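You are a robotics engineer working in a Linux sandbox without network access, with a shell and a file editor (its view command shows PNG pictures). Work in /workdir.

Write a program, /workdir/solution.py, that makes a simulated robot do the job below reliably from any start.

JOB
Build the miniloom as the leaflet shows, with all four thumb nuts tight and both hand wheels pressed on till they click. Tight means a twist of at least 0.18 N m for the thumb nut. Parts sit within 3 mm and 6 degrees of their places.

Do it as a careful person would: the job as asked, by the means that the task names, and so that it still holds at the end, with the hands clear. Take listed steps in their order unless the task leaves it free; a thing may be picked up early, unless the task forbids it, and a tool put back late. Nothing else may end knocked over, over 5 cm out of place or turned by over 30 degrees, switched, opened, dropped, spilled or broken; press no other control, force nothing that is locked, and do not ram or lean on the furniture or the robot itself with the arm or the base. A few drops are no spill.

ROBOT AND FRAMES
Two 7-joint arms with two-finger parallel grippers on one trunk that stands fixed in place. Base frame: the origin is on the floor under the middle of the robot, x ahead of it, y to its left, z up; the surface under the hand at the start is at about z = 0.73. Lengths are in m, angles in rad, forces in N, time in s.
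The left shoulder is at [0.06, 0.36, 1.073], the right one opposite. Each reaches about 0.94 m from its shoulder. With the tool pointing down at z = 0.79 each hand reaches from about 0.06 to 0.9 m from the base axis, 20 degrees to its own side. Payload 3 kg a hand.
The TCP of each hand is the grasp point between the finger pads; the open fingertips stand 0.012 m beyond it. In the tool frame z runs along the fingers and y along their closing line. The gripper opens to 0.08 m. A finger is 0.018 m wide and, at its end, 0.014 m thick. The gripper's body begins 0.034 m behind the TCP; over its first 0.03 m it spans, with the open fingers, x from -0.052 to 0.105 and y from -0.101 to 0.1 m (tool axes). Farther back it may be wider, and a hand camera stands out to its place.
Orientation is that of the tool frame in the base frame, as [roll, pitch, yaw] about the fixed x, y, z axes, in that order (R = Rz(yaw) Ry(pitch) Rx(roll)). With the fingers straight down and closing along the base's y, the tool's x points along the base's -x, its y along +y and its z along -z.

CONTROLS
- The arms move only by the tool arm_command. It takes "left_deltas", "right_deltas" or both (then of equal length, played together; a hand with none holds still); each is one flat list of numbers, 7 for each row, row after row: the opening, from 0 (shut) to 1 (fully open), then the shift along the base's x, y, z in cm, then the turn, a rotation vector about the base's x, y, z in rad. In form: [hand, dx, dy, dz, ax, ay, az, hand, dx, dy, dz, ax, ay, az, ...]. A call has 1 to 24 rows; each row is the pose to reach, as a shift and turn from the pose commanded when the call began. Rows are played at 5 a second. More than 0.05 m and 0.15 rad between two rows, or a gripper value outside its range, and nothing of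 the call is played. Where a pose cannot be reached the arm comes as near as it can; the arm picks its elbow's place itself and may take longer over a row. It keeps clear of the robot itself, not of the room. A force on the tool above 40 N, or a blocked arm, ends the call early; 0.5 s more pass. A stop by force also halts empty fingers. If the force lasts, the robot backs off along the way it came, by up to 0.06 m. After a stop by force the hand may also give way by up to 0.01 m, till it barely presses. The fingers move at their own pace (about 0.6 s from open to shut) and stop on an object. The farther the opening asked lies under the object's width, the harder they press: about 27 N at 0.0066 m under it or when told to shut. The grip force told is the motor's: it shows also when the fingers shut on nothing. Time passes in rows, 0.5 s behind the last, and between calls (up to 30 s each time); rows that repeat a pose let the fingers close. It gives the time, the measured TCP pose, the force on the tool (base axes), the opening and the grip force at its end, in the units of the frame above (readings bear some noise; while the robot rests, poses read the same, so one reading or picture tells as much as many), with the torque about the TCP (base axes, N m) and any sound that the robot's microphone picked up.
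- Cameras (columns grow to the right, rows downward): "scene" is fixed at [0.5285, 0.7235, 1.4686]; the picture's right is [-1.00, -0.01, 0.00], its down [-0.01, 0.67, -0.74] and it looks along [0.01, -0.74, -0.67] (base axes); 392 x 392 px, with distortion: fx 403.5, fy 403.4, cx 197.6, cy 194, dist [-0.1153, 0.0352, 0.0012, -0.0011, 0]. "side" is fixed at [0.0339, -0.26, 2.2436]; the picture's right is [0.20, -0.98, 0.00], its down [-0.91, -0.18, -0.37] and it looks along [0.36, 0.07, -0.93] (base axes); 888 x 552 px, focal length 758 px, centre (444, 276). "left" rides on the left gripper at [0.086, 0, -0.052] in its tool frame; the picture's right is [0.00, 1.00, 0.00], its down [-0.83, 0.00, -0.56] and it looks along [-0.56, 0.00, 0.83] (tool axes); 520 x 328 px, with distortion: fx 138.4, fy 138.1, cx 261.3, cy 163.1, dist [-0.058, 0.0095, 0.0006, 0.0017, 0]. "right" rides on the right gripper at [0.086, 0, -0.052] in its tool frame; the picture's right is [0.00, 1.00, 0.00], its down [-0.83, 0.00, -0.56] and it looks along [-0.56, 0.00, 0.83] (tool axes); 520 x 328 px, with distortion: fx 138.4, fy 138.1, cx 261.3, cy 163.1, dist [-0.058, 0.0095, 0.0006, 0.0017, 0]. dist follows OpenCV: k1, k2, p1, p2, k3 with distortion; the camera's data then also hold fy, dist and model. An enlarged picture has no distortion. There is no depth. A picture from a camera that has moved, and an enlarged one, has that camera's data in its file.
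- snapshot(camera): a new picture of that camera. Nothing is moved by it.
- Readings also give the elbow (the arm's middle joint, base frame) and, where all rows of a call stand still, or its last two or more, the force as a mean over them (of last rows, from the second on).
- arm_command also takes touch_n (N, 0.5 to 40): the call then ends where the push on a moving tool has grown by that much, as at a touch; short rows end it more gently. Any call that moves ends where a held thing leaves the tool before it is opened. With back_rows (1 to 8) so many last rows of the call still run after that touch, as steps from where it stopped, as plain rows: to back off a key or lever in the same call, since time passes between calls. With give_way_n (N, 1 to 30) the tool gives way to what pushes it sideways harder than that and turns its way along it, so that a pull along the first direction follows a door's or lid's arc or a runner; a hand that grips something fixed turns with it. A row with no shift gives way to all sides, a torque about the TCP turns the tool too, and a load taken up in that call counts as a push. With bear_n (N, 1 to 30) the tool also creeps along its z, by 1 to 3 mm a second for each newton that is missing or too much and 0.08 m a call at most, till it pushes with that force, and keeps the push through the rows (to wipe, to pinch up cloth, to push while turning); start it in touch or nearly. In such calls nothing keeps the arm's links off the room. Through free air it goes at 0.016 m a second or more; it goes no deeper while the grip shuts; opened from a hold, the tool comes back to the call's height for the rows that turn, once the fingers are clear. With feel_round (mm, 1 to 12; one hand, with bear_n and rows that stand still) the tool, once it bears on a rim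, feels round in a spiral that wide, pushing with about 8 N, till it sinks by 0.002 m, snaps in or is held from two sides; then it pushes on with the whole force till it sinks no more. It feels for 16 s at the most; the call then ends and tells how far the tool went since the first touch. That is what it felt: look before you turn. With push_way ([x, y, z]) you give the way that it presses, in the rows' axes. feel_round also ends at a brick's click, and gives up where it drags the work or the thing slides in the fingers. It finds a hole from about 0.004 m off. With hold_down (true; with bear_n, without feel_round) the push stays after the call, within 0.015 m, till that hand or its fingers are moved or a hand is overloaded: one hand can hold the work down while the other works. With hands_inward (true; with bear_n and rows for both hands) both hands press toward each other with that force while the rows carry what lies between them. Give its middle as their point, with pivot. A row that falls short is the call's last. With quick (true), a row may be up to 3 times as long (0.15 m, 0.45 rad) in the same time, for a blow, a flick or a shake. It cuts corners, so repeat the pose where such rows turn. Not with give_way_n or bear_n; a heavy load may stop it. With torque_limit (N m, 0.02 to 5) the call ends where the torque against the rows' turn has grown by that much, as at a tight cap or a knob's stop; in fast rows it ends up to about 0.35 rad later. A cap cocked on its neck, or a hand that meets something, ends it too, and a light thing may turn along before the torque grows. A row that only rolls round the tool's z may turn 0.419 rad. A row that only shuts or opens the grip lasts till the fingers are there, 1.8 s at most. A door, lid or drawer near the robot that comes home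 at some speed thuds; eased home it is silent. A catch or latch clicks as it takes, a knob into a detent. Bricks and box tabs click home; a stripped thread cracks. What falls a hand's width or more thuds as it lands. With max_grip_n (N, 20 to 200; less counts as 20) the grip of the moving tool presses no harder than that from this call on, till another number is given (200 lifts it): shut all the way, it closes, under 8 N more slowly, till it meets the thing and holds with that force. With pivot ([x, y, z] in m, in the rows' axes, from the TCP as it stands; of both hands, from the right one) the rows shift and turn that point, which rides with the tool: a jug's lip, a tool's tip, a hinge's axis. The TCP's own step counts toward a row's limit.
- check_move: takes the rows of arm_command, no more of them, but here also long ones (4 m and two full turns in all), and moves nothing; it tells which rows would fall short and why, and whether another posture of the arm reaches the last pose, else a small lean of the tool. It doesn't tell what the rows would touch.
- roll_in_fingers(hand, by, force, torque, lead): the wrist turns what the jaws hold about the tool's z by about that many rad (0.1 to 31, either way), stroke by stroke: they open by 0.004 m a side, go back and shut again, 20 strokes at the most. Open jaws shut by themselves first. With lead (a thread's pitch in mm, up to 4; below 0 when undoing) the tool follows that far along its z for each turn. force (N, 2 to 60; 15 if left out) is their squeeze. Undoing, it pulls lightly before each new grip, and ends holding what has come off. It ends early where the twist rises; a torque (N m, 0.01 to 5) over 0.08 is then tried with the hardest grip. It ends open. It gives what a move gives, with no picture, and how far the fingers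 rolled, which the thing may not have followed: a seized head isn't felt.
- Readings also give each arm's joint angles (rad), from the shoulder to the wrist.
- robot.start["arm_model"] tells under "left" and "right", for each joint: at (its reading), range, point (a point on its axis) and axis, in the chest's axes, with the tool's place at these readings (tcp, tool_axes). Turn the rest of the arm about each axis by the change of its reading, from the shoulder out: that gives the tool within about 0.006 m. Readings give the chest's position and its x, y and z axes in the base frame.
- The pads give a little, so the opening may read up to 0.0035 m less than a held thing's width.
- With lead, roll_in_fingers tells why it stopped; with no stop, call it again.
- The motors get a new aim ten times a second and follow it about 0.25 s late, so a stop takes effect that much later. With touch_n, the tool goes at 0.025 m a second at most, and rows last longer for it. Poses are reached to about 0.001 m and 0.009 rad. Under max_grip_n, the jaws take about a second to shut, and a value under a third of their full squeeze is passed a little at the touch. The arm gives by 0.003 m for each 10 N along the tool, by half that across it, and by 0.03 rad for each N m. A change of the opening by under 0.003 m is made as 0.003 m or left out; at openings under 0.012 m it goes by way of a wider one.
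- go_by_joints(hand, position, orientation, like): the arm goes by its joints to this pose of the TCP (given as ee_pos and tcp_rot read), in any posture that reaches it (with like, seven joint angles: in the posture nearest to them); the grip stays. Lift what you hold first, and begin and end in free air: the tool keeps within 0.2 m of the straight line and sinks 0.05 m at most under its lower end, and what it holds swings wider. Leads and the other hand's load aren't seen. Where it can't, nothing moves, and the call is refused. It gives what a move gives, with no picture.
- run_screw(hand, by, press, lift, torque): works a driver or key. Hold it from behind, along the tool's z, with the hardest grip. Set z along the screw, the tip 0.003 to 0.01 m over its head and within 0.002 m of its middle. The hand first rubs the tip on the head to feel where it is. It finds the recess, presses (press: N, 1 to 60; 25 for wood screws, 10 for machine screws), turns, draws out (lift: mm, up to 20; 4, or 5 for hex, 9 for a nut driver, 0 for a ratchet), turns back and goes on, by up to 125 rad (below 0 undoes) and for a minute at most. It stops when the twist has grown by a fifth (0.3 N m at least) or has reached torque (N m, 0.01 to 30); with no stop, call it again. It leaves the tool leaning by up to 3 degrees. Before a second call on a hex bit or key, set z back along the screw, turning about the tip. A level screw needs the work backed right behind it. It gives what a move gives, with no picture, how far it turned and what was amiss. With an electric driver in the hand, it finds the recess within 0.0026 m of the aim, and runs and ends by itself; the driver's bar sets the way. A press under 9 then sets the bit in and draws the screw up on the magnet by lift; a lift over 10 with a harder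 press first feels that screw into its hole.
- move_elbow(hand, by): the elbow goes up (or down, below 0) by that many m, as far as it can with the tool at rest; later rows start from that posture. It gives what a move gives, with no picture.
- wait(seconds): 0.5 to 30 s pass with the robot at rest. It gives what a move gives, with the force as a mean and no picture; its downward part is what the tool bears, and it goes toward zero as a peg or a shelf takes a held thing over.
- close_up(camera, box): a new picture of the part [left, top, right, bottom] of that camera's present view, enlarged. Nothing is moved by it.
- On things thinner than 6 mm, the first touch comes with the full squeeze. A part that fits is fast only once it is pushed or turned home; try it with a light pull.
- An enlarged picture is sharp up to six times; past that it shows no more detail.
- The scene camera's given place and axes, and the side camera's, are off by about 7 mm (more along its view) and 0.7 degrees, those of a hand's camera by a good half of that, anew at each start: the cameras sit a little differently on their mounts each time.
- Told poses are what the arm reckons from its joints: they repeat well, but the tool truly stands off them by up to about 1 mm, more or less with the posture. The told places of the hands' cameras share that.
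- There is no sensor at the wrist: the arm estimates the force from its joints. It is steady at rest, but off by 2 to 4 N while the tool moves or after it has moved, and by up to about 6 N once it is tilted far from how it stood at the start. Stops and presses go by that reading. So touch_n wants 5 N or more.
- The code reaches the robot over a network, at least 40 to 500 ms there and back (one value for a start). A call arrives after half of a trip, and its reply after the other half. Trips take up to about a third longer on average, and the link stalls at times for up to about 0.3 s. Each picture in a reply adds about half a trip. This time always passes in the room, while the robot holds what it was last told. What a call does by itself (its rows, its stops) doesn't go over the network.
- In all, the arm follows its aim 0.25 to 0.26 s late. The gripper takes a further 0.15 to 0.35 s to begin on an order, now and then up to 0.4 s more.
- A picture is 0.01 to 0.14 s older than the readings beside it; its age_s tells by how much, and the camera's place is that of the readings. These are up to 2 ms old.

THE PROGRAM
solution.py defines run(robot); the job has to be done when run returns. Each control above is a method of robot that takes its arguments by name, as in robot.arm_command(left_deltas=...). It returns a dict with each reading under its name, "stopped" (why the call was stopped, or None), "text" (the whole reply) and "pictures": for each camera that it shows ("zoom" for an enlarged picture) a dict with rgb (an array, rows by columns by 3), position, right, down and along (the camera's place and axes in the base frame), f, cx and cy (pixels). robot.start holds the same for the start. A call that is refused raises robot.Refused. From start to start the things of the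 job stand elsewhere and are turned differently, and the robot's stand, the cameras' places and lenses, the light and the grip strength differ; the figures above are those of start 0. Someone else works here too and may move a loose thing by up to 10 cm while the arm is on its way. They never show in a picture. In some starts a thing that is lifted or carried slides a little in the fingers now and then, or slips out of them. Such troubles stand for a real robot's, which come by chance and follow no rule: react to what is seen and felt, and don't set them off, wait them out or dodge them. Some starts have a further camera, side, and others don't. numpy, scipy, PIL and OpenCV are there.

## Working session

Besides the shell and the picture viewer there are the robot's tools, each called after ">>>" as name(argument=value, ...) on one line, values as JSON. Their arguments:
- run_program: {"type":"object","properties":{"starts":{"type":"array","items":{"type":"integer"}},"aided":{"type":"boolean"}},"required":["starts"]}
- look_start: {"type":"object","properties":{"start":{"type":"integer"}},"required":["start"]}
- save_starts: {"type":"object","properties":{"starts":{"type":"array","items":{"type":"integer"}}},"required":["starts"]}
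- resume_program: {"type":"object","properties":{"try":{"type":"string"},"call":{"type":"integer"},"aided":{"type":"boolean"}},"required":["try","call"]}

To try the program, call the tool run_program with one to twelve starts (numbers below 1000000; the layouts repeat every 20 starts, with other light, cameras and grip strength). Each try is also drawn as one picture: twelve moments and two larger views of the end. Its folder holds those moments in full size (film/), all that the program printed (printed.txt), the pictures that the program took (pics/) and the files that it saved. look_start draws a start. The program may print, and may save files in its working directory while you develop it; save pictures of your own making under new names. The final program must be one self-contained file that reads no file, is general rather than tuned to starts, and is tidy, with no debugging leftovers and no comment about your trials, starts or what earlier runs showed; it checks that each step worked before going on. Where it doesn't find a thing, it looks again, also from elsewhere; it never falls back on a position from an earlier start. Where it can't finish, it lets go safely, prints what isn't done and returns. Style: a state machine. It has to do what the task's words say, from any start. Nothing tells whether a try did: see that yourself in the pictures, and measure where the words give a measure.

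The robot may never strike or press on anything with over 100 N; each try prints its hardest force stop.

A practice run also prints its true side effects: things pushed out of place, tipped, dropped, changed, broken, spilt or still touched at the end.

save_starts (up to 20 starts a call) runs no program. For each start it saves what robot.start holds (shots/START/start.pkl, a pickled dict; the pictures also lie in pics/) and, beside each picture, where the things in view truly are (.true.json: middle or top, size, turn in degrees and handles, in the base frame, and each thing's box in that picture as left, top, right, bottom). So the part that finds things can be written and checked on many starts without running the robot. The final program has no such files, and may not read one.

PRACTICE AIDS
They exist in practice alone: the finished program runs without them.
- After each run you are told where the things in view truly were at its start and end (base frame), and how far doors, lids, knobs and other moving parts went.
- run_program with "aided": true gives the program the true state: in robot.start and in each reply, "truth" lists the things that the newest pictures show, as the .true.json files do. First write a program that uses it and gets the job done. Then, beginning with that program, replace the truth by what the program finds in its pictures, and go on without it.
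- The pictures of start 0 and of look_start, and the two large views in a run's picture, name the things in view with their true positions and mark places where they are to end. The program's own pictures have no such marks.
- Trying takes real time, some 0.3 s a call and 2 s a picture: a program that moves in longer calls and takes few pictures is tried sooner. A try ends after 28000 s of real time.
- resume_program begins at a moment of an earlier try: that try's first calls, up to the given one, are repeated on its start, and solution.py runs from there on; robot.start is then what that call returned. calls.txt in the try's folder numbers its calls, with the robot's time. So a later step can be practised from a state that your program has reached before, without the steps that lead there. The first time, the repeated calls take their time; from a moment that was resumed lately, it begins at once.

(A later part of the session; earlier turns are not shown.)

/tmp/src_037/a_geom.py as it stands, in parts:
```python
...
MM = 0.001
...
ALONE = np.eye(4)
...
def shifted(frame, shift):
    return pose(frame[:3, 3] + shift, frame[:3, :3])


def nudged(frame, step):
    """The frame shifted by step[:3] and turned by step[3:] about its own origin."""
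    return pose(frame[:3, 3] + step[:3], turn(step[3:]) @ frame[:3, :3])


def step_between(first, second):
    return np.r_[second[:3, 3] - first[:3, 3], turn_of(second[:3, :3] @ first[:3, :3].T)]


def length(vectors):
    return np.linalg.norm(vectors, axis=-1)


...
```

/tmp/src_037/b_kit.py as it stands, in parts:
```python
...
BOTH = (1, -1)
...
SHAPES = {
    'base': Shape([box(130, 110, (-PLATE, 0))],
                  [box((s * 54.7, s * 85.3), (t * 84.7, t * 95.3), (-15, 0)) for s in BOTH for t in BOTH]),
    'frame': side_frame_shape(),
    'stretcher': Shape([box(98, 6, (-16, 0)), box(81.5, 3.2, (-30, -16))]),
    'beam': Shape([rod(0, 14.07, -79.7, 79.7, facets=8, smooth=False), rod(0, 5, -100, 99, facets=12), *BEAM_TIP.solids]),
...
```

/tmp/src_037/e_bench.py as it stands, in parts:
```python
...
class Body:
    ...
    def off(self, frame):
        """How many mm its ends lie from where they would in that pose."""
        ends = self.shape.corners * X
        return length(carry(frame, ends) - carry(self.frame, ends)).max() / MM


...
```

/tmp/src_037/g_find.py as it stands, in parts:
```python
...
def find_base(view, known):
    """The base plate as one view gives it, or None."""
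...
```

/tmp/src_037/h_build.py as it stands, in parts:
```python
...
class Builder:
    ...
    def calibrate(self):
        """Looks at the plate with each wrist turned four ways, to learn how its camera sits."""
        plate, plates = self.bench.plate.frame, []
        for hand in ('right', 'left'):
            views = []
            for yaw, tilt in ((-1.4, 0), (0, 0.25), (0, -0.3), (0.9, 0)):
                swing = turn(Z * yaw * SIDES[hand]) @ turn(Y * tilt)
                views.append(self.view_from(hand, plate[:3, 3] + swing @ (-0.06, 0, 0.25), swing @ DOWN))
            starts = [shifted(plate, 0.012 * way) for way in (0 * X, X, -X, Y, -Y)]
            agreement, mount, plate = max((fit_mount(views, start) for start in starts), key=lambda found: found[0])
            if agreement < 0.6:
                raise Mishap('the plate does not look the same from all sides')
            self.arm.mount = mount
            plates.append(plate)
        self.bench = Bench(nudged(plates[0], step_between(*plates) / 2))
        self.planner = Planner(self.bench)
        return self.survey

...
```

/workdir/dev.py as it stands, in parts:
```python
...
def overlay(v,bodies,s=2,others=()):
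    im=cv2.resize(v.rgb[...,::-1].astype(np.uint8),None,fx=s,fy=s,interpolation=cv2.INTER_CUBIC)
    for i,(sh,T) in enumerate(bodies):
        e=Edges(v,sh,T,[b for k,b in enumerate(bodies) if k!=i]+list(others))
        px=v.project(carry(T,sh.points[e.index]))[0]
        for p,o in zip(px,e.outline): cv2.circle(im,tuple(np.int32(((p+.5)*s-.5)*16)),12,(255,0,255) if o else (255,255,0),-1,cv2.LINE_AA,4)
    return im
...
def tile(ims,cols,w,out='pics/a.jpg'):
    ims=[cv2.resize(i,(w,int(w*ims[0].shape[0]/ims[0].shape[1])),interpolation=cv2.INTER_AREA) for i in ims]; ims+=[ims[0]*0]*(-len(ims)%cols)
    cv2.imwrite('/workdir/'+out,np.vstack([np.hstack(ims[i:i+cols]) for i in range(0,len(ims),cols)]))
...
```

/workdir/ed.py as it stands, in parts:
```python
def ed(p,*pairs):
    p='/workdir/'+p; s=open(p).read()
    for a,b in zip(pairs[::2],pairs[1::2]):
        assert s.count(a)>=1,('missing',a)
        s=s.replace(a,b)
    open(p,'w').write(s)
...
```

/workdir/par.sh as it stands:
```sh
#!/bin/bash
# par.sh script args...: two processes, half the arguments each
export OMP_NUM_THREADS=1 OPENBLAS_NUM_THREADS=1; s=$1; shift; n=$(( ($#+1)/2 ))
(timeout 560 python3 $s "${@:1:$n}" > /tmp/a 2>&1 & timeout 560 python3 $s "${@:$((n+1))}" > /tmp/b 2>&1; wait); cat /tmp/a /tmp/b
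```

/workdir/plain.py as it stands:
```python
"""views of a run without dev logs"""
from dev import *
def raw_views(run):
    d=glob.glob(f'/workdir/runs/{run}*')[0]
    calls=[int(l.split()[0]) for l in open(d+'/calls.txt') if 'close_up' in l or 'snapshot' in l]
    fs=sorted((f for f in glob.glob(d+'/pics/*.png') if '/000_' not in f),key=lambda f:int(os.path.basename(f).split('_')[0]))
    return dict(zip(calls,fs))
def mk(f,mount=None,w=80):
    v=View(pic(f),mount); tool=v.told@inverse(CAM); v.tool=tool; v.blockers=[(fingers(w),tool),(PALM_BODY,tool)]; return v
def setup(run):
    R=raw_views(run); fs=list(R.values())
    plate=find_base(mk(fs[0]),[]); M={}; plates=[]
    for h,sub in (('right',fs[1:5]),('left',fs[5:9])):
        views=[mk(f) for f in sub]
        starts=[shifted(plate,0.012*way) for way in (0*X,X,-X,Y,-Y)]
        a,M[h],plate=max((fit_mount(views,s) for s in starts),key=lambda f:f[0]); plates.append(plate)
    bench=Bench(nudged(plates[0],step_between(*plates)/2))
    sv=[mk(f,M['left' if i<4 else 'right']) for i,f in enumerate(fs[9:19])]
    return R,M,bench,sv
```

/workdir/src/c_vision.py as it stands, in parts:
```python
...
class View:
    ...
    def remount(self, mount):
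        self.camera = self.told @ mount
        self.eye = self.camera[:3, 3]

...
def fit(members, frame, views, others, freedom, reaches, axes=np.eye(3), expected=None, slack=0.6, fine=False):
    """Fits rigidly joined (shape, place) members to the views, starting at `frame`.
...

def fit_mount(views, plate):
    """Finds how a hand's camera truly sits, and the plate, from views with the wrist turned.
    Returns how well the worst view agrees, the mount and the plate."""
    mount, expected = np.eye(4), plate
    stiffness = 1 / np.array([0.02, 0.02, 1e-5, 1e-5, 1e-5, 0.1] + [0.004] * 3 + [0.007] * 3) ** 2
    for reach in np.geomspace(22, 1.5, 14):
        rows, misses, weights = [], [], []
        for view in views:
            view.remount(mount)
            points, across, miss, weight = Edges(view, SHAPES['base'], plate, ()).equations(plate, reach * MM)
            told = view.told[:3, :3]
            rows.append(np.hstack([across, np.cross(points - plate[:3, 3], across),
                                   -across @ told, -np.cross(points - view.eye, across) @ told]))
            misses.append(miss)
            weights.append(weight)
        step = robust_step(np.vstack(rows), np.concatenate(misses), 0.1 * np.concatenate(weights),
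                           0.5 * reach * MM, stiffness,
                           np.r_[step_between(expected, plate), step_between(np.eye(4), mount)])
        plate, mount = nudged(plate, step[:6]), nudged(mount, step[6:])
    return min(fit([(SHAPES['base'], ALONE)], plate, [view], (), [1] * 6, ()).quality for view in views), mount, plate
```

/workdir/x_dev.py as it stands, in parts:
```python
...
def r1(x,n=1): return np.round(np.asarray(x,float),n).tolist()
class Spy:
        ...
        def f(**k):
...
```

```bash
cd /workdir; grep -nE "approach|MISSING|stop:|search|survey|recover|lay_down|withdraw|retry|cand (rail|keeper) .* \[0\.[6-9]|locate (rail|keeper)|CRASH" runs/043_start338/log.txt | cut -c1-190 | head -120
```

```text
2:   reach: left hand out of reach, approached as far as the arm can: row 1
4:23 t42 r39 survey 
5:   reach: left hand out of reach, approached as far as the arm can: row 1
6:   MISSING ['beam', 'keeper', 'rail', 'nut', 'wheel'] 5
8:46 t77 r114 search 
9:   MISSING ['rail'] 5
11:54 t114 r180 search 
12:   MISSING ['rail'] 5
14:63 t159 r231 search 
15:   MISSING ['rail'] 6
17:73 t191 r272 search 
18:   MISSING ['rail'] 5
20:83 t219 r307 search 
21:   MISSING [] 4
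23:92 t247 r344 approach == right keeper mid -117 pitch -12 cost 8.0 from [-1.0, -240.0, -12.0] to [148.0, -592.0, -13.0] ASIDE
25:   locate keeper [0.75, 0.83, 0.79] [0.9, 3.3, -0.1, -0.0, -0.0, 0.5]
29:103 t282 r380 lay_down short 40.0 err [-0.2, -0.0, 0.0, -3.5, -0.6, -1.3] F [0.2, -1.2, 0.6] w 15.7
30:105 t287 r388 recover  q [-0.5, 0.8, 0.1, 1.8, 0.1, 0.3, -0.5]
33:106 t288 r389 search 
34:   cand keeper False [0.93, 0.93, 0.95] [804.0, -629.0, 735.0] [-0.0, -0.0, 1.0]
35:   MISSING [] 0
37:114 t300 r404 approach == right frame mid 20 pitch 0 cost 0.7 from [28.0, -181.0, -3.0] to [1.0, -90.0, -0.0] 
50:   stop: stopped in row 6 (right hand): the force on the tool changed by as much as was asked; the commanded pose now l
52:   stop: stopped in row 3 (right hand): it sank and bears again, or is held from two sides; the commanded pose is now t
57:132 t333 r451 retry short -0.1 err [-6.2, 1.7, 0.0, -3.2, -7.2, -18.3] F [-2.4, -2.1, 0.7] w 16.0
64:   stop: stopped in row 6 (right hand): the force on the tool changed by as much as was asked; the commanded pose now l
66:   stop: stopped in row 3 (right hand): it sank and bears again, or is held from two sides; the commanded pose is now t
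71:140 t347 r483 retry short 0.1 err [-5.8, 1.7, 0.0, 0.3, -5.7, -13.7] F [0.9, -2.0, -1.1] w 16.0
78:   stop: stopped in row 6 (right hand): the force on the tool changed by as much as was asked; the commanded pose now l
80:   stop: stopped in row 3 (right hand): it sank and bears again, or is held from two sides; the commanded pose is now t
85:148 t365 r514 retry short 0.6 err [-5.2, 0.0, 0.0, -3.6, 1.3, -20.7] F [-0.6, -1.4, 0.8] w 16.0
92:   stop: stopped in row 6 (right hand): the force on the tool changed by as much as was asked; the commanded pose now l
94:   stop: stopped in row 3 (right hand): it sank and bears again, or is held from two sides; the commanded pose is now t
99:156 t382 r547 retry short -0.4 err [-5.1, 1.8, 0.0, -11.1, -19.1, -10.8] F [-0.1, -1.2, -0.6] w 16.0
100:156 t382 r547 recover  q [0.2, 0.6, 0.2, 2.0, -0.3, 0.5, -2.5]
101:156 t382 r547 withdraw 
111:   stop: stopped in row 6 (right hand): the force on the tool changed by as much as was asked; the commanded pose now l
113:   stop: stopped in row 3 (right hand): it sank and bears again, or is held from two sides; the commanded pose is now t
118:166 t400 r578 retry short 0.5 err [-5.8, 1.6, 0.0, -16.2, 1.5, -22.3] F [0.6, -1.3, 2.2] w 16.0
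125:   stop: stopped in row 6 (right hand): the force on the tool changed by as much as was asked; the commanded pose now l
127:   stop: stopped in row 3 (right hand): it sank and bears again, or is held from two sides; the commanded pose is now t
132:174 t418 r611 retry short -0.0 err [-5.8, 1.1, 0.0, 3.4, -8.2, -19.4] F [-0.6, -2.2, 1.8] w 16.0
139:   stop: stopped in row 6 (right hand): the force on the tool changed by as much as was asked; the commanded pose now l
141:   stop: stopped in row 3 (right hand): it sank and bears again, or is held from two sides; the commanded pose is now t
146:182 t435 r642 retry short 0.1 err [-6.4, 1.1, 0.0, 7.4, -7.2, -20.3] F [0.4, -1.3, 2.5] w 16.0
153:   stop: stopped in row 5 (right hand): the force on the tool changed by as much as was asked; the commanded pose now l
155:   stop: stopped in row 3 (right hand): it sank and bears again, or is held from two sides; the commanded pose is now t
160:190 t452 r667 retry short 0.5 err [-6.1, 0.3, 0.0, -6.7, -7.1, -22.9] F [0.6, -0.7, -1.7] w 16.0
161:190 t452 r667 recover  q [0.1, 0.6, 0.3, 2.0, -0.4, 0.5, -2.4]
162:190 t452 r667 withdraw 
172:199 t465 r682 approach == right frame mid 20 pitch 0 cost 0.7 from [25.0, -180.0, -3.0] to [2.0, -89.0, -0.0] 
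191:218 t496 r712 approach == right rail mid 13 pitch 11 cost 5.4 from [24.0, -281.0, -12.0] to [18.0, -252.0, -10.0] ASIDE
193:   locate rail [0.6, 0.51, 0.9] [3.0, -0.1, -0.0, -0.0, 0.0, -2.3]
197:230 t521 r732 lay_down short 39.7 err [0.1, -0.2, 0.0, -6.5, 1.4, 1.6] F [0.8, -2.4, 0.1] w 23.5
198:232 t526 r735 recover  q [-0.0, 0.7, 0.1, 2.1, -0.4, 0.2, -2.7]
201:233 t527 r737 search 
202:   cand rail False [0.71, 0.67, 0.91] [677.0, -286.0, 742.0] [-0.0, -0.57, 0.82]
203:   cand rail False [0.84, 0.83, 0.96] [677.0, -286.0, 738.0] [-0.01, 0.24, 0.97]
204:   MISSING [] 0
206:243 t546 r754 approach == right rail mid -0 pitch -0 cost 3.7 from [22.0, -252.0, -12.0] to [18.0, -252.0, -11.0] ASIDE
208:   locate rail [0.76, 0.75, 0.93] [1.2, 0.9, -0.1, -0.0, 0.0, -3.6]
212:253 t567 r768 lay_down short 39.3 err [0.4, -0.0, 0.0, -0.6, 3.0, -4.6] F [0.0, -1.0, -0.2] w 23.5
213:255 t572 r771 recover  q [0.3, 0.8, -0.2, 1.9, 0.2, 0.5, -0.0]
216:256 t574 r772 search 
217:   cand rail False [0.8, 0.76, 0.96] [672.0, -286.0, 736.0] [-0.0, -0.0, 1.0]
218:   MISSING [] 0
220:265 t586 r783 approach == left frame mid 20 pitch 0 cost 0.7 from [25.0, 180.0, -5.0] to [-3.0, 90.0, 1.0] 
239:285 t623 r813 approach == left stretcher mid -20 pitch 0 cost 0.7 from [44.0, 448.0, 12.0] to [-1.0, 1.0, 40.0] 
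244:   stop: stopped in row 6 (left hand): the held thing left the tool; the commanded pose is now the measured one
246:296 t642 r825 recover  q [0.0, 0.7, -0.1, 1.9, 0.1, 0.6, -0.3]
249:298 t645 r826 search 
251:   MISSING [] 0
253:306 t656 r836 approach == left stretcher mid -40 pitch 0 cost 1.1 from [41.0, 448.0, 10.0] to [-1.0, 1.0, 40.0] 
275:   reach: left hand out of reach, approached as far as the arm can: row 1
277:331 t705 r877 approach == left beam mid -10 pitch 0 cost 0.7 from [-33.0, 296.0, -7.0] to [-66.0, 1.0, 45.0] 
296:351 t742 r913 approach == right heddle mid -25 pitch 0 cost 0.7 from [28.0, -402.0, 65.0] to [105.0, -401.0, 65.0] ASIDE
306:364 t768 r934 approach == right beam mid -50 pitch 0 cost 1.5 from [11.0, -331.0, -7.0] to [64.0, -1.0, 46.0] 
325:383 t799 r973 approach == left keeper mid -30 pitch 0 cost 1.5 from [52.0, 239.0, -15.0] to [-2.0, 90.0, 71.0] 
327:   locate keeper [0.97, 0.99, 0.92] [-0.2, -1.3, 0.2, -0.0, -0.0, -0.7]
339:   stop: stopped in row 14 (left hand): the force on the tool changed by as much as was asked; the commanded pose now l
344:   locate keeper [0.94, 0.98, 0.83] [-0.8, -0.1, 0.1, 0.0, 0.0, 1.7]
347:405 t839 r1024 approach == right keeper mid -30 pitch 0 cost 1.7 from [148.0, -595.0, -15.0] to [-2.0, -90.0, 71.0] 
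349:   locate keeper [0.88, 0.94, 0.95] [1.3, 1.3, 0.1, 0.0, 0.0, 1.6]
364:   locate keeper [0.86, 0.91, 0.86] [-1.0, 0.1, 0.0, -0.0, 0.0, 1.2]
367:427 t881 r1108 approach == right rail mid -12 pitch 0 cost 0.7 from [17.0, -252.0, -14.0] to [-110.0, 1.0, 82.0] 
369:   locate rail [0.98, 0.99, 0.95] [1.4, 0.8, -0.0, -0.0, 0.0, 0.9]
384:   locate rail [0.84, 0.94, 0.73] [0.4, -0.8, 0.0, -0.0, 0.0, -6.2]
388:449 t917 r1172 search 
389:   MISSING ['rail'] 1
391:460 t936 r1203 search 
393:   MISSING [] 0
395:469 t966 r1239 approach == left rail mid -12 pitch -12 cost 2.2 from [61.0, 128.0, 21.0] to [106.0, -1.0, 82.0] 
397:   locate rail [-0.07, 0.18, -0.76] [1.0, 1.0, -0.0, -0.0, 0.0, -3.6]
399:475 t991 r1256 search 
401:   cand rail False [0.81, 0.8, 0.86] [718.0, 111.0, 736.0] [0.0, 0.0, 1.0]
402:   MISSING [] 0
405:483 t1003 r1272 search 
407:   MISSING [] 0
410:492 t1022 r1290 search 
412:   MISSING [] 0
415:501 t1040 r1308 search 
417:   MISSING [] 0
```

```bash
cd /workdir && grep -nE "approach|MISSING|stop:|search|survey|recover|lay_down|withdraw|retry|cand (rail|keeper) .* \[0\.[6-9]|locate (rail|keeper)|CRASH|   at |heard" runs/043_start357/log.txt | cut -c1-170 | head -90
```

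```text
3:23 t44 r43 survey 
4:   MISSING [] 0
6:47 t83 r101 approach == right frame mid 20 pitch 0 cost 0.6 from [25.0, -180.0, -3.0] to [0.0, -90.0, 0.0] 
10:52 t104 r117 search 
11:   cand keeper False [0.85, 0.84, 0.93] [521.0, -537.0, 735.0] [-0.0, -0.0, 1.0]
12:   MISSING [] 0
14:61 t122 r137 approach == right frame mid 20 pitch 0 cost 0.6 from [25.0, -180.0, -3.0] to [0.0, -90.0, 0.0] 
21:   stop: stopped in row 3 (right hand): the held thing left the tool; the commanded pose is now the measured one
22:      at [24.1, -89.7, 63.6]
23:70 t137 r156 recover  q [0.3, 0.3, -0.0, 2.3, 0.0, 0.5, -2.9]
26:72 t141 r160 search 
29:   MISSING [] 0
31:81 t159 r180 approach == right frame mid 20 pitch 0 cost 0.6 from [25.0, -180.0, -4.0] to [-0.0, -90.0, 0.0] 
44:   stop: stopped in row 9 (right hand): the force on the tool changed by as much as was asked; the commanded pose now l
45:      at [0.1, 0.1, 0.4]
52:99 t190 r225 approach == left frame mid 20 pitch 0 cost 0.6 from [25.0, 180.0, -4.0] to [-1.0, 90.0, -0.0] 
65:   stop: stopped in row 6 (left hand): the force on the tool changed by as much as was asked; the commanded pose now li
66:      at [0.5, 0.3, 10.4]
67:   stop: stopped in row 3 (left hand): it sank and bears again, or is held from two sides; the commanded pose is now th
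69:      at [-5.2, 2.7, -1.3]
78:122 t243 r316 approach == left stretcher mid -20 pitch 0 cost 0.6 from [2.0, 446.0, 10.0] to [-3.0, 2.0, 41.0] 
93:   stop: stopped in row 2 (left hand): the force on the tool changed by as much as was asked; the commanded pose now li
94:      at [0.0, 0.3, 0.7]
105:150 t298 r382 approach == left beam mid -10 pitch 0 cost 0.7 from [135.0, 317.0, -7.0] to [-69.0, 0.0, 46.0] 
124:170 t337 r440 approach == right block mid 0 pitch 0 cost 0.9 from [-80.0, -289.0, -11.0] to [-112.0, -302.0, -11.0] ASIDE
132:   stop: stopped in row 12 (right hand): the force on the tool changed by as much as was asked; the commanded pose now 
133:      at [0.1, 0.0, -0.1]
139:189 t372 r491 approach == right heddle mid -25 pitch 0 cost 0.6 from [25.0, -403.0, 65.0] to [105.0, -403.0, 65.0] ASIDE
149:200 t391 r516 approach == right beam mid -60 pitch 0 cost 1.7 from [18.0, -358.0, -7.0] to [8.0, -342.0, -7.0] ASIDE
157:   stop: stopped in row 12 (right hand): the force on the tool changed by as much as was asked; the commanded pose now 
158:      at [0.5, -0.9, 1.0]
164:216 t417 r544 approach == right beam mid -50 pitch 0 cost 1.4 from [8.0, -342.0, -7.0] to [61.0, 3.0, 46.0] 
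183:234 t449 r592 approach == right keeper mid -30 pitch 0 cost 1.3 from [-34.0, -502.0, -15.0] to [-2.0, -88.0, 71.0] 
185:   locate keeper [0.97, 0.99, 0.94] [-0.3, -0.0, 0.2, 0.0, -0.0, -0.3]
200:   locate keeper [0.86, 0.89, 0.88] [0.3, -0.0, 0.0, -0.0, 0.0, -1.7]
203:255 t489 r662 approach == left keeper mid -90 pitch 0 cost 3.7 from [-7.0, 214.0, -15.0] to [-6.0, 93.0, 72.0] 
205:   locate keeper [0.94, 0.98, 0.91] [0.4, 0.6, 0.1, -0.0, -0.0, 4.1]
220:   locate keeper [0.85, 0.9, 0.76] [0.4, -0.1, 0.0, -0.0, 0.0, 3.2]
223:278 t534 r726 approach == right rail mid -12 pitch 0 cost 0.8 from [61.0, -235.0, -14.0] to [-111.0, 0.0, 83.0] 
225:   locate rail [0.98, 1.0, 0.95] [-0.1, -0.3, 0.1, 0.0, -0.0, 0.8]
228:   stop: stopped in row 6 (right hand): the held thing left the tool; the commanded pose is now the measured one
229:      at [160.5, -224.4, -76.3]
230:289 t556 r740 recover  q [0.2, 0.6, -0.0, 2.2, 0.0, 0.4, 0.1]
233:291 t559 r742 search 
234:   cand rail False [0.8, 0.77, 0.95] [615.0, -269.0, 736.0] [-0.0, -0.0, 1.0]
235:   MISSING [] 0
237:299 t571 r753 approach == right rail mid -28 pitch 0 cost 1.0 from [60.0, -234.0, -14.0] to [-111.0, 0.0, 83.0] 
239:   locate rail [0.98, 1.0, 0.95] [0.2, -0.2, -0.0, 0.0, -0.0, -0.5]
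254:   locate rail [0.91, 0.96, 0.82] [0.6, -0.7, 0.0, 0.0, -0.0, -2.0]
257:319 t609 r799 approach == left rail mid -54 pitch -25 cost 3.5 from [-173.0, 45.0, -14.0] to [104.0, 4.0, 82.0] 
259:   locate rail [0.92, 0.97, 0.93] [0.1, -1.0, -0.0, -0.0, -0.0, 1.6]
264:   stop: stopped in row 7 (left hand): the held thing left the tool; the commanded pose is now the measured one
265:      at [-266.9, 38.1, 51.3]
266:331 t634 r815 recover  q [0.4, -0.0, 0.4, 2.7, 1.1, 0.3, -1.8]
267:   heard: heard: thud
270:333 t637 r817 search 
272:   MISSING ['rail'] 0
274:342 t655 r839 survey 
275:   MISSING ['rail'] 0
277:366 t705 r888 survey 
278:   reach: left hand out of reach, approached as far as the arm can: row 1
283:   MISSING ['rail'] 1
285:391 t763 r941 search 
286:   cand rail False [0.5, 0.53, 0.49] [793.0, -269.0, 973.0] [0.96, 0.0, 0.27]
289:   cand rail False [0.5, 0.53, 0.49] [793.0, -269.0, 973.0] [0.96, 0.0, 0.27]
292:   MISSING ['rail'] 1
294:399 t794 r974 search 
295:   MISSING ['rail'] 0
297:409 t825 r1004 survey 
300:   MISSING ['rail'] 1
302:434 t879 r1053 search 
303:   stop: stopped in row 13 (right hand): the force on the tool passed its limit at 52 N (the readings are from after th
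304:   MISSING ['rail'] 0
305:443 t912 r1077 recover  q [-0.6, -0.4, -0.3, 1.9, 0.0, 1.7, -1.9]
```

```bash
cd /workdir && cat > /tmp/a7.py <<'EOF'
from plain import *
r=sys.argv[1]
fs=list(raw_views(r).values())
plate=find_base(mk(fs[0]),[]); print(r1(plate[:3,3]*1e3),plate[1,0]); ims=[]
for h,sub in (('right',fs[1:5]),('left',fs[5:9])):
    views=[mk(f) for f in sub]
    res=[fit_mount(views,shifted(plate,0.012*way)) for way in (0*X,X,-X,Y,-Y)]
    for a,m,p in res: print(h,round(a,2),r1(step_between(ALONE,m)*1e3),r1(p[:2,3]*1e3),round(p[1,0]*1e3,1))
    a,m,plate=max(res,key=lambda f:f[0])
    for v in views: v.remount(m)
    print([r1([F.quality,F.weakest],2) for F in (fit([(SHAPES['base'], ALONE)], plate, [v], (), [1] * 6, ()) for v in views)])
    ims+=[overlay(v,[(SHAPES['base'],plate)],1) for v in views]
tile(ims,3,640)
EOF
python3 /tmp/a7.py 043_start338; sed -n 37,58p runs/043_start338/log.txt | cut -c1-200; sed -n 172,190p runs/043_start338/log.txt | cut -c1-200
```

```text
[656.1, -35.4, 750.0] 0.012662100270462157
right 0.7 [-0.5, 3.0, -2.6, 0.7, 7.8, -4.5] [655.6, -34.3] 18.9
right 0.7 [-0.5, 3.0, -2.6, 0.7, 7.8, -4.5] [655.6, -34.3] 18.9
right 0.7 [-0.5, 3.0, -2.6, 0.7, 7.8, -4.5] [655.6, -34.3] 18.9
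right 0.7 [-0.5, 3.0, -2.6, 0.7, 7.8, -4.5] [655.6, -34.3] 18.9
right 0.7 [-0.5, 3.0, -2.6, 0.7, 7.8, -4.5] [655.6, -34.3] 18.9
[[0.99, 0.98], [0.85, 0.53], [0.67, 0.59], [0.97, 0.91]]
left 0.99 [1.1, 0.6, 3.9, 1.4, -4.3, -4.5] [654.8, -33.9] -1.6
left 0.99 [1.1, 0.6, 3.9, 1.4, -4.3, -4.5] [654.8, -33.9] -1.6
left 0.99 [1.1, 0.6, 3.9, 1.4, -4.3, -4.5] [654.8, -33.9] -1.6
left 0.99 [1.1, 0.6, 3.9, 1.4, -4.3, -4.5] [654.8, -33.9] -1.6
left 0.99 [1.1, 0.6, 3.9, 1.4, -4.3, -4.5] [654.8, -33.9] -1.6
[[1.0, 0.99], [0.99, 0.98], [0.99, 0.98], [0.99, 0.99]]
114 t300 r404 approach == right frame mid 20 pitch 0 cost 0.7 from [28.0, -181.0, -3.0] to [1.0, -90.0, -0.0] 
118 t306 r409 inspect  q [0.1, 0.5, 0.2, 1.9, -0.1, 0.7, -2.8]
   locate frame [0.81, 0.82, 0.82] [-3.6, 1.0, -0.0, -0.0, -0.0, 18.9]
119 t306 r410 grasp 
122 t314 r417 lift 
123 t316 r420 carry 
123 t316 r420 sight short 16.6 err [23.5, -89.3, 0.0, -3.6, 1.0, 7.3] F [-0.4, -1.9, -2.6] w 16.0
   held [0.96, 0.87] 151 [-0.6, -1.0, -0.1, 0.0, 1.2, -11.3]
   loom [0.86, 0.68] 371 [-1.6, -0.1, 0.6, 0.6, -2.9, 21.5]
126 t319 r427 align short 35.1 err [-0.3, 40.6, 0.0, 1.0, -0.2, -3.3] F [0.3, -1.2, -0.6] w 16.0
   held [0.98, 0.95] 155 [-0.3, 0.0, -0.0, 0.1, 1.5, -1.5]
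   loom [0.92, 0.78] 408 [-0.6, 0.1, 0.1, 0.3, -2.6, 29.6]
129 t324 r434 insert short 15.1 err [-0.5, 0.1, -0.0, 1.4, -0.1, -0.9] F [-0.9, -2.0, -0.9] w 16.0 q [0.2, 0.6, 0.2, 1.9, -0.2, 0.6, -2.6]
   stop: stopped in row 6 (right hand): the force on the tool changed by as much as was asked; the commanded pose now l
      at [0.7, -0.2, 13.6]
   stop: stopped in row 3 (right hand): it sank and bears again, or is held from two sides; the commanded pose is now t
   feel: the right tool went since the first touch: [-0.0043, 0.0018, -0.0133] | stopped in row 3 (right hand): it sank and bears again, or is held from two sides; the commanded pose is now the measur
      at [-3.4, 1.6, 0.2]
   held [0.98, 0.95] 149 [-5.3, 0.2, 1.4, 0.1, -80.8, -0.4]
   loom [0.79, 0.54] 199 [0.9, -0.1, 0.2, -0.1, -0.8, 35.1]
132 t333 r451 retry short -0.1 err [-6.2, 1.7, 0.0, -3.2, -7.2, -18.3] F [-2.4, -2.1, 0.7] w 16.0
   held [0.98, 0.93] 157 [-0.2, -0.1, 0.2, -0.1, -1.8, 0.1]
199 t465 r682 approach == right frame mid 20 pitch 0 cost 0.7 from [25.0, -180.0, -3.0] to [2.0, -89.0, -0.0] 
202 t468 r684 inspect  q [-0.1, 0.5, 0.4, 2.0, -0.3, 0.7, -2.8]
   locate frame [0.7, 0.67, 0.83] [1.3, -0.1, 0.0, -0.0, -0.0, 3.8]
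203 t468 r685 grasp 
206 t475 r689 lift 
207 t477 r691 carry 
207 t477 r691 sight short 16.4 err [-17.2, -92.1, 0.0, -2.9, -7.5, 3137.4] F [1.2, -1.7, -1.9] w 16.0
   held [0.96, 0.92] 149 [-1.8, 0.0, -0.1, 0.2, -0.3, -8.6]
   loom [0.98, 0.91] 371 [-1.4, 0.2, 0.4, 0.5, 2.7, 12.9]
211 t485 r699 align short 34.6 err [3.2, 41.8, 0.0, 5.0, -4.9, 25.3] F [0.1, -2.4, -2.0] w 16.0
   held [0.97, 0.96] 148 [-0.0, -0.0, -0.0, -0.3, 0.2, -4.0]
   loom [0.93, 0.79] 408 [-1.9, 0.0, 0.6, 0.7, 1.7, 10.3]
214 t490 r704 insert short 15.8 err [-0.4, -0.3, 0.0, -2.2, -1.9, -2.4] F [-0.1, -2.0, -2.2] w 16.0 q [0.5, 0.7, -0.2, 1.8, 0.2, 0.7, 0.3]
215 t492 r707 release short -0.1 err [0.4, -0.0, 0.0, -2.2, -1.9, -2.4] F [-2.1, -1.4, 3.5] w 16.0
217 t496 r709 check 
   loom [0.93, 0.91] 646 [-2.1, 0.4, 0.7, -0.4, 2.4, 12.0]
   locate frame [0.88, 0.93, 0.77] [0.1, -0.0, 0.0, -0.0, 0.0, -1.0]
218 t496 r710 unbend 
218 t496 r710 plan 
```

View /workdir/pics/a.jpg

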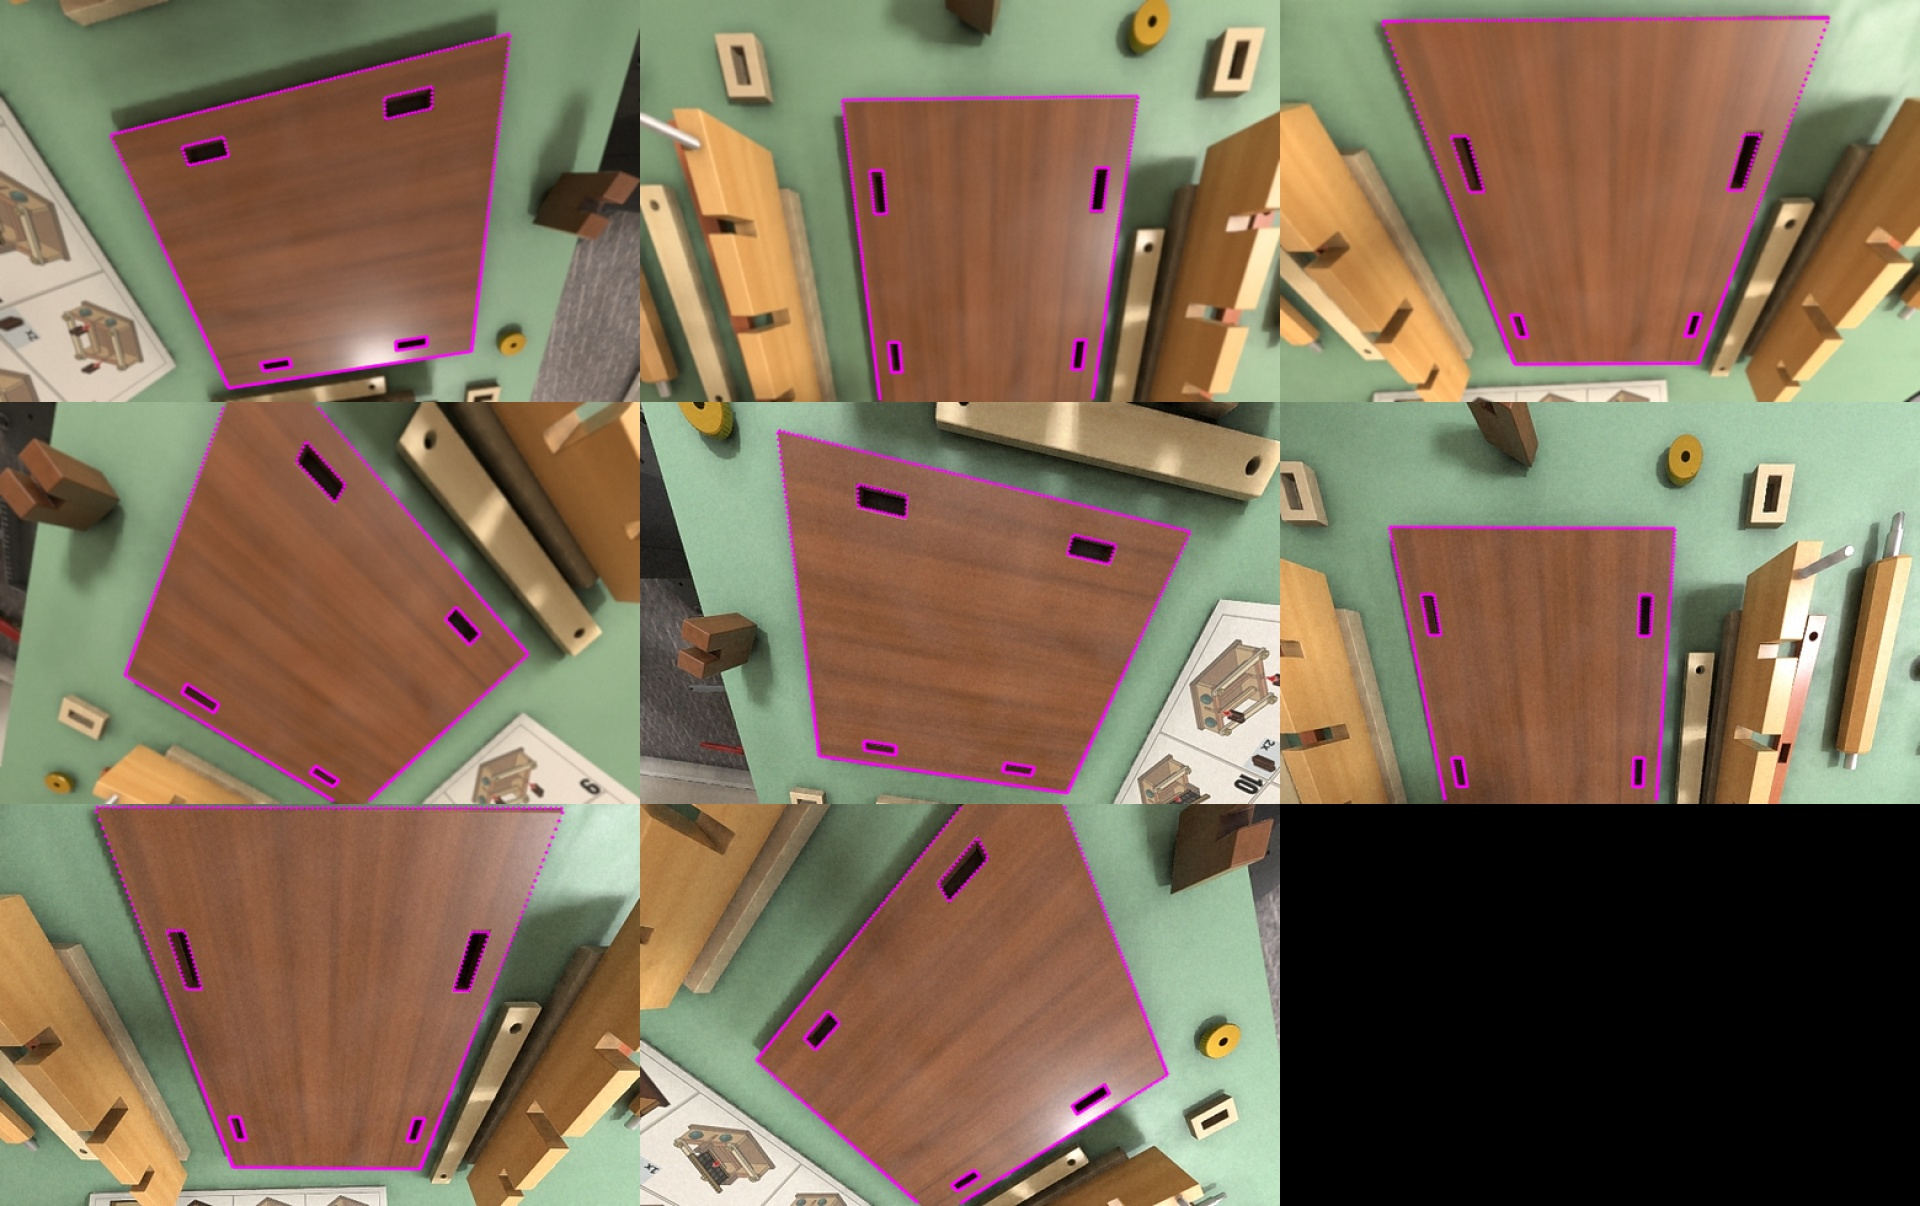

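```bash
cd /workdir; cat > t_cal.py <<'EOF'
from plain import *
import time
for r in sys.argv[1:]:
    fs=list(raw_views(r).values()); k=0
    while (plate:=find_base(mk(fs[k]),[])) is None: k+=1
    out=r; t=time.time(); bad=False; P=[]
    for h,sub in (('right',fs[k+1:k+5]),('left',fs[k+5:k+9])):
        views=[mk(f) for f in sub]
        if 'best_mount' in globals(): a,m,plate=best_mount(views,plate)
        else: a,m,plate=max((fit_mount(views,shifted(plate,0.012*way)) for way in (0*X,X,-X,Y,-Y)),key=lambda f:f[0])
        out+=f" {h[0]} {a:.2f} yaw {plate[1,0]*1e3:.0f}"; bad|=a<.93; P.append(plate)
    d=step_between(*P)*1e3
    print('BAD' if bad or abs(d[5])>8 or length(d[:2])>3 else 'ok ',out,r1(d[[0,1,5]]),round(time.time()-t),flush=True)
EOF
./par.sh t_cal.py $(ls runs | grep -E '^0(27|29|33|34|36|37|43)') > /tmp/cal0; grep -c . /tmp/cal0; grep -v '^ok' /tmp/cal0; grep '^ok' /tmp/cal0 | head -3
```

```text
84
BAD 027_start49 r 0.92 yaw 6 l 0.98 yaw -8 [1.2, 0.1, -13.8] 2
BAD 029_start61 r 0.97 yaw -2 l 0.97 yaw 7 [0.0, 0.5, 8.7] 2
BAD 029_start68 r 0.83 yaw 7 l 0.99 yaw -1 [-1.6, -0.4, -7.7] 2
BAD 029_start74 r 0.79 yaw -6 l 0.97 yaw -6 [0.4, -0.9, -0.6] 2
BAD 029_start77 r 0.94 yaw -4 l 0.98 yaw 4 [-0.0, 0.8, 8.8] 2
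BAD 029_start83 r 0.99 yaw 1 l 0.93 yaw 0 [0.7, 0.3, -1.3] 2
BAD 033_start107 r 0.95 yaw -2 l 0.98 yaw 6 [0.0, -0.7, 8.2] 2
BAD 033_start112 r 0.91 yaw 7 l 0.95 yaw 0 [0.4, 0.6, -6.6] 2
BAD 033_start116 r 0.93 yaw -5 l 0.99 yaw -1 [0.7, 0.7, 3.5] 2
BAD 034_start121 r 0.90 yaw -3 l 0.93 yaw 0 [0.1, -0.2, 3.4] 2
BAD 034_start123 r 0.98 yaw 1 l 0.81 yaw 1 [-0.8, -0.1, 0.6] 2
BAD 034_start124 r 0.89 yaw -3 l 0.96 yaw -1 [-0.5, -0.2, 2.0] 2
BAD 034_start127 r 0.91 yaw 3 l 0.91 yaw -2 [0.5, 0.4, -5.6] 2
BAD 034_start128 r 0.97 yaw -9 l 0.99 yaw -1 [0.9, -1.3, 8.5] 2
BAD 036_start130 r 0.93 yaw -6 l 0.99 yaw 2 [-0.4, -0.1, 8.2] 2
BAD 036_start136 r 0.97 yaw -13 l 0.96 yaw -3 [1.2, 0.6, 9.9] 2
BAD 036_start183 r 0.99 yaw 1 l 0.93 yaw 3 [1.1, -0.9, 1.8] 2
BAD 037_start203 r 0.93 yaw -3 l 0.98 yaw -3 [0.7, 0.7, 0.1] 2
BAD 037_start204 r 0.92 yaw -2 l 0.94 yaw -4 [0.1, 0.0, -1.4] 2
BAD 037_start206 r 0.87 yaw -1 l 0.96 yaw -5 [0.5, 0.4, -3.7] 2
BAD 037_start209 r 0.84 yaw 2 l 0.98 yaw 5 [0.7, 0.1, 3.4] 2
BAD 037_start210 r 0.86 yaw 4 l 0.98 yaw -1 [-0.2, 0.3, -4.7] 2
BAD 043_start303 r 0.86 yaw 12 l 0.99 yaw 1 [1.1, -1.2, -11.2] 2
BAD 043_start332 r 0.90 yaw 1 l 0.98 yaw 0 [1.4, 0.2, -0.6] 2
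BAD 043_start338 r 0.70 yaw 19 l 0.99 yaw -2 [-0.8, 0.4, -20.5] 2
BAD 043_start366 r 0.97 yaw -2 l 0.99 yaw 7 [1.2, 0.2, 8.8] 2
BAD 043_start375 r 0.86 yaw 1 l 0.98 yaw -2 [1.4, 0.4, -3.4] 2
BAD 043_start380 r 0.87 yaw 4 l 0.97 yaw -0 [0.7, -1.6, -3.9] 2
ok  027_start50 r 0.96 yaw -2 l 0.99 yaw 1 [0.2, 0.4, 3.3] 2
ok  027_start51 r 0.97 yaw 6 l 0.98 yaw -1 [0.8, -0.5, -6.5] 2
ok  027_start52 r 0.99 yaw -9 l 0.99 yaw -1 [-0.1, 0.3, 7.5] 2
```

```bash
cd /workdir && python3 - <<'EOF'
from ed import *
ed('src/c_vision.py',
'''def fit_mount(views, plate):
    """Finds how a hand's camera truly sits, and the plate, from views with the wrist turned.
    Returns how well the worst view agrees, the mount and the plate."""
''','''def fit_mount(views, plate, widest):
    """Finds how a hand's camera truly sits, and the plate, from views with the wrist turned. Edges are sought
    up to `widest` mm off. Returns how well the worst view agrees, the mount and the plate."""
''',"np.geomspace(22, 1.5, 14)","np.geomspace(widest, 1.5, 14)",
'''.quality for view in views), mount, plate
''','''.quality for view in views), mount, plate


def best_mount(views, plate):
    """The best of several such fits, since one may catch on a shadow beside the plate's edge."""
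    best = 0, None, plate
    for widest in (22, 9, 5):
        steps = [0.5 * widest * MM * way * (1, 1, 1, 1, 1, 5) * sign for way in np.eye(6)[[0, 1, 5]] for sign in BOTH]
        best = max([best] + [fit_mount(views, nudged(best[2], step), widest) for step in [np.zeros(6)] + steps],
                   key=lambda found: found[0])
    return best
''')
ed('src/h_build.py','''            starts = [shifted(plate, 0.012 * way) for way in (0 * X, X, -X, Y, -Y)]
            agreement, mount, plate = max((fit_mount(views, start) for start in starts), key=lambda found: found[0])
''','''            agreement, mount, plate = best_mount(views, plate)
''')
EOF
./par.sh t_cal.py $(grep -v '^ok' /tmp/cal0 | awk '{print $2}')
```

```text
BAD 027_start49 r 0.92 yaw 6 l 0.98 yaw -7 [1.2, 0.1, -13.6] 6
BAD 029_start61 r 0.97 yaw -1 l 0.97 yaw 7 [0.0, 0.5, 8.2] 6
BAD 029_start68 r 0.83 yaw 7 l 0.99 yaw -1 [-1.6, -0.4, -7.5] 6
BAD 029_start74 r 0.79 yaw -6 l 0.97 yaw -6 [0.4, -0.9, -0.4] 6
BAD 029_start77 r 0.94 yaw -4 l 0.98 yaw 5 [-0.0, 0.8, 9.0] 6
BAD 029_start83 r 0.99 yaw 1 l 0.93 yaw -0 [0.7, 0.3, -1.2] 6
BAD 033_start107 r 0.95 yaw -2 l 0.98 yaw 6 [0.0, -0.7, 8.1] 6
BAD 033_start112 r 0.91 yaw 7 l 0.95 yaw 0 [0.4, 0.6, -6.6] 6
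BAD 033_start116 r 0.93 yaw -5 l 0.99 yaw -1 [0.7, 0.7, 3.5] 6
BAD 034_start121 r 0.90 yaw -3 l 0.93 yaw 0 [0.1, -0.2, 3.2] 6
BAD 034_start123 r 0.98 yaw 1 l 0.81 yaw 1 [-0.8, -0.1, 0.6] 6
BAD 034_start124 r 0.89 yaw -3 l 0.96 yaw -1 [-0.5, -0.2, 2.0] 6
BAD 034_start127 r 0.91 yaw 3 l 0.91 yaw -2 [0.5, 0.4, -5.4] 6
BAD 034_start128 r 0.97 yaw -9 l 0.99 yaw -1 [0.9, -1.3, 8.5] 6
ok  036_start130 r 0.93 yaw -6 l 0.99 yaw 2 [-0.4, -0.1, 8.0] 6
BAD 036_start136 r 0.97 yaw -13 l 0.96 yaw -4 [1.2, 0.6, 9.8] 6
BAD 036_start183 r 0.99 yaw 1 l 0.93 yaw 3 [1.1, -0.9, 2.1] 6
BAD 037_start203 r 0.93 yaw -3 l 0.98 yaw -3 [0.7, 0.7, -0.2] 6
BAD 037_start204 r 0.92 yaw -2 l 0.94 yaw -3 [0.1, 0.0, -1.2] 6
BAD 037_start206 r 0.87 yaw -2 l 0.96 yaw -5 [0.5, 0.4, -3.5] 6
BAD 037_start209 r 0.84 yaw 2 l 0.98 yaw 5 [0.7, 0.1, 3.4] 6
BAD 037_start210 r 0.86 yaw 4 l 0.98 yaw -1 [-0.2, 0.3, -4.7] 6
BAD 043_start303 r 0.86 yaw 12 l 0.99 yaw 1 [1.1, -1.2, -11.0] 6
BAD 043_start332 r 0.90 yaw 1 l 0.98 yaw 0 [1.4, 0.2, -0.6] 6
BAD 043_start338 r 0.71 yaw 19 l 0.99 yaw -1 [-0.8, 0.4, -20.6] 6
BAD 043_start366 r 0.97 yaw -2 l 0.99 yaw 6 [1.2, 0.2, 8.6] 6
BAD 043_start375 r 0.86 yaw 1 l 0.98 yaw -2 [1.4, 0.4, -3.4] 6
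BAD 043_start380 r 0.87 yaw 4 l 0.97 yaw -0 [0.7, -1.6, -4.0] 6
```

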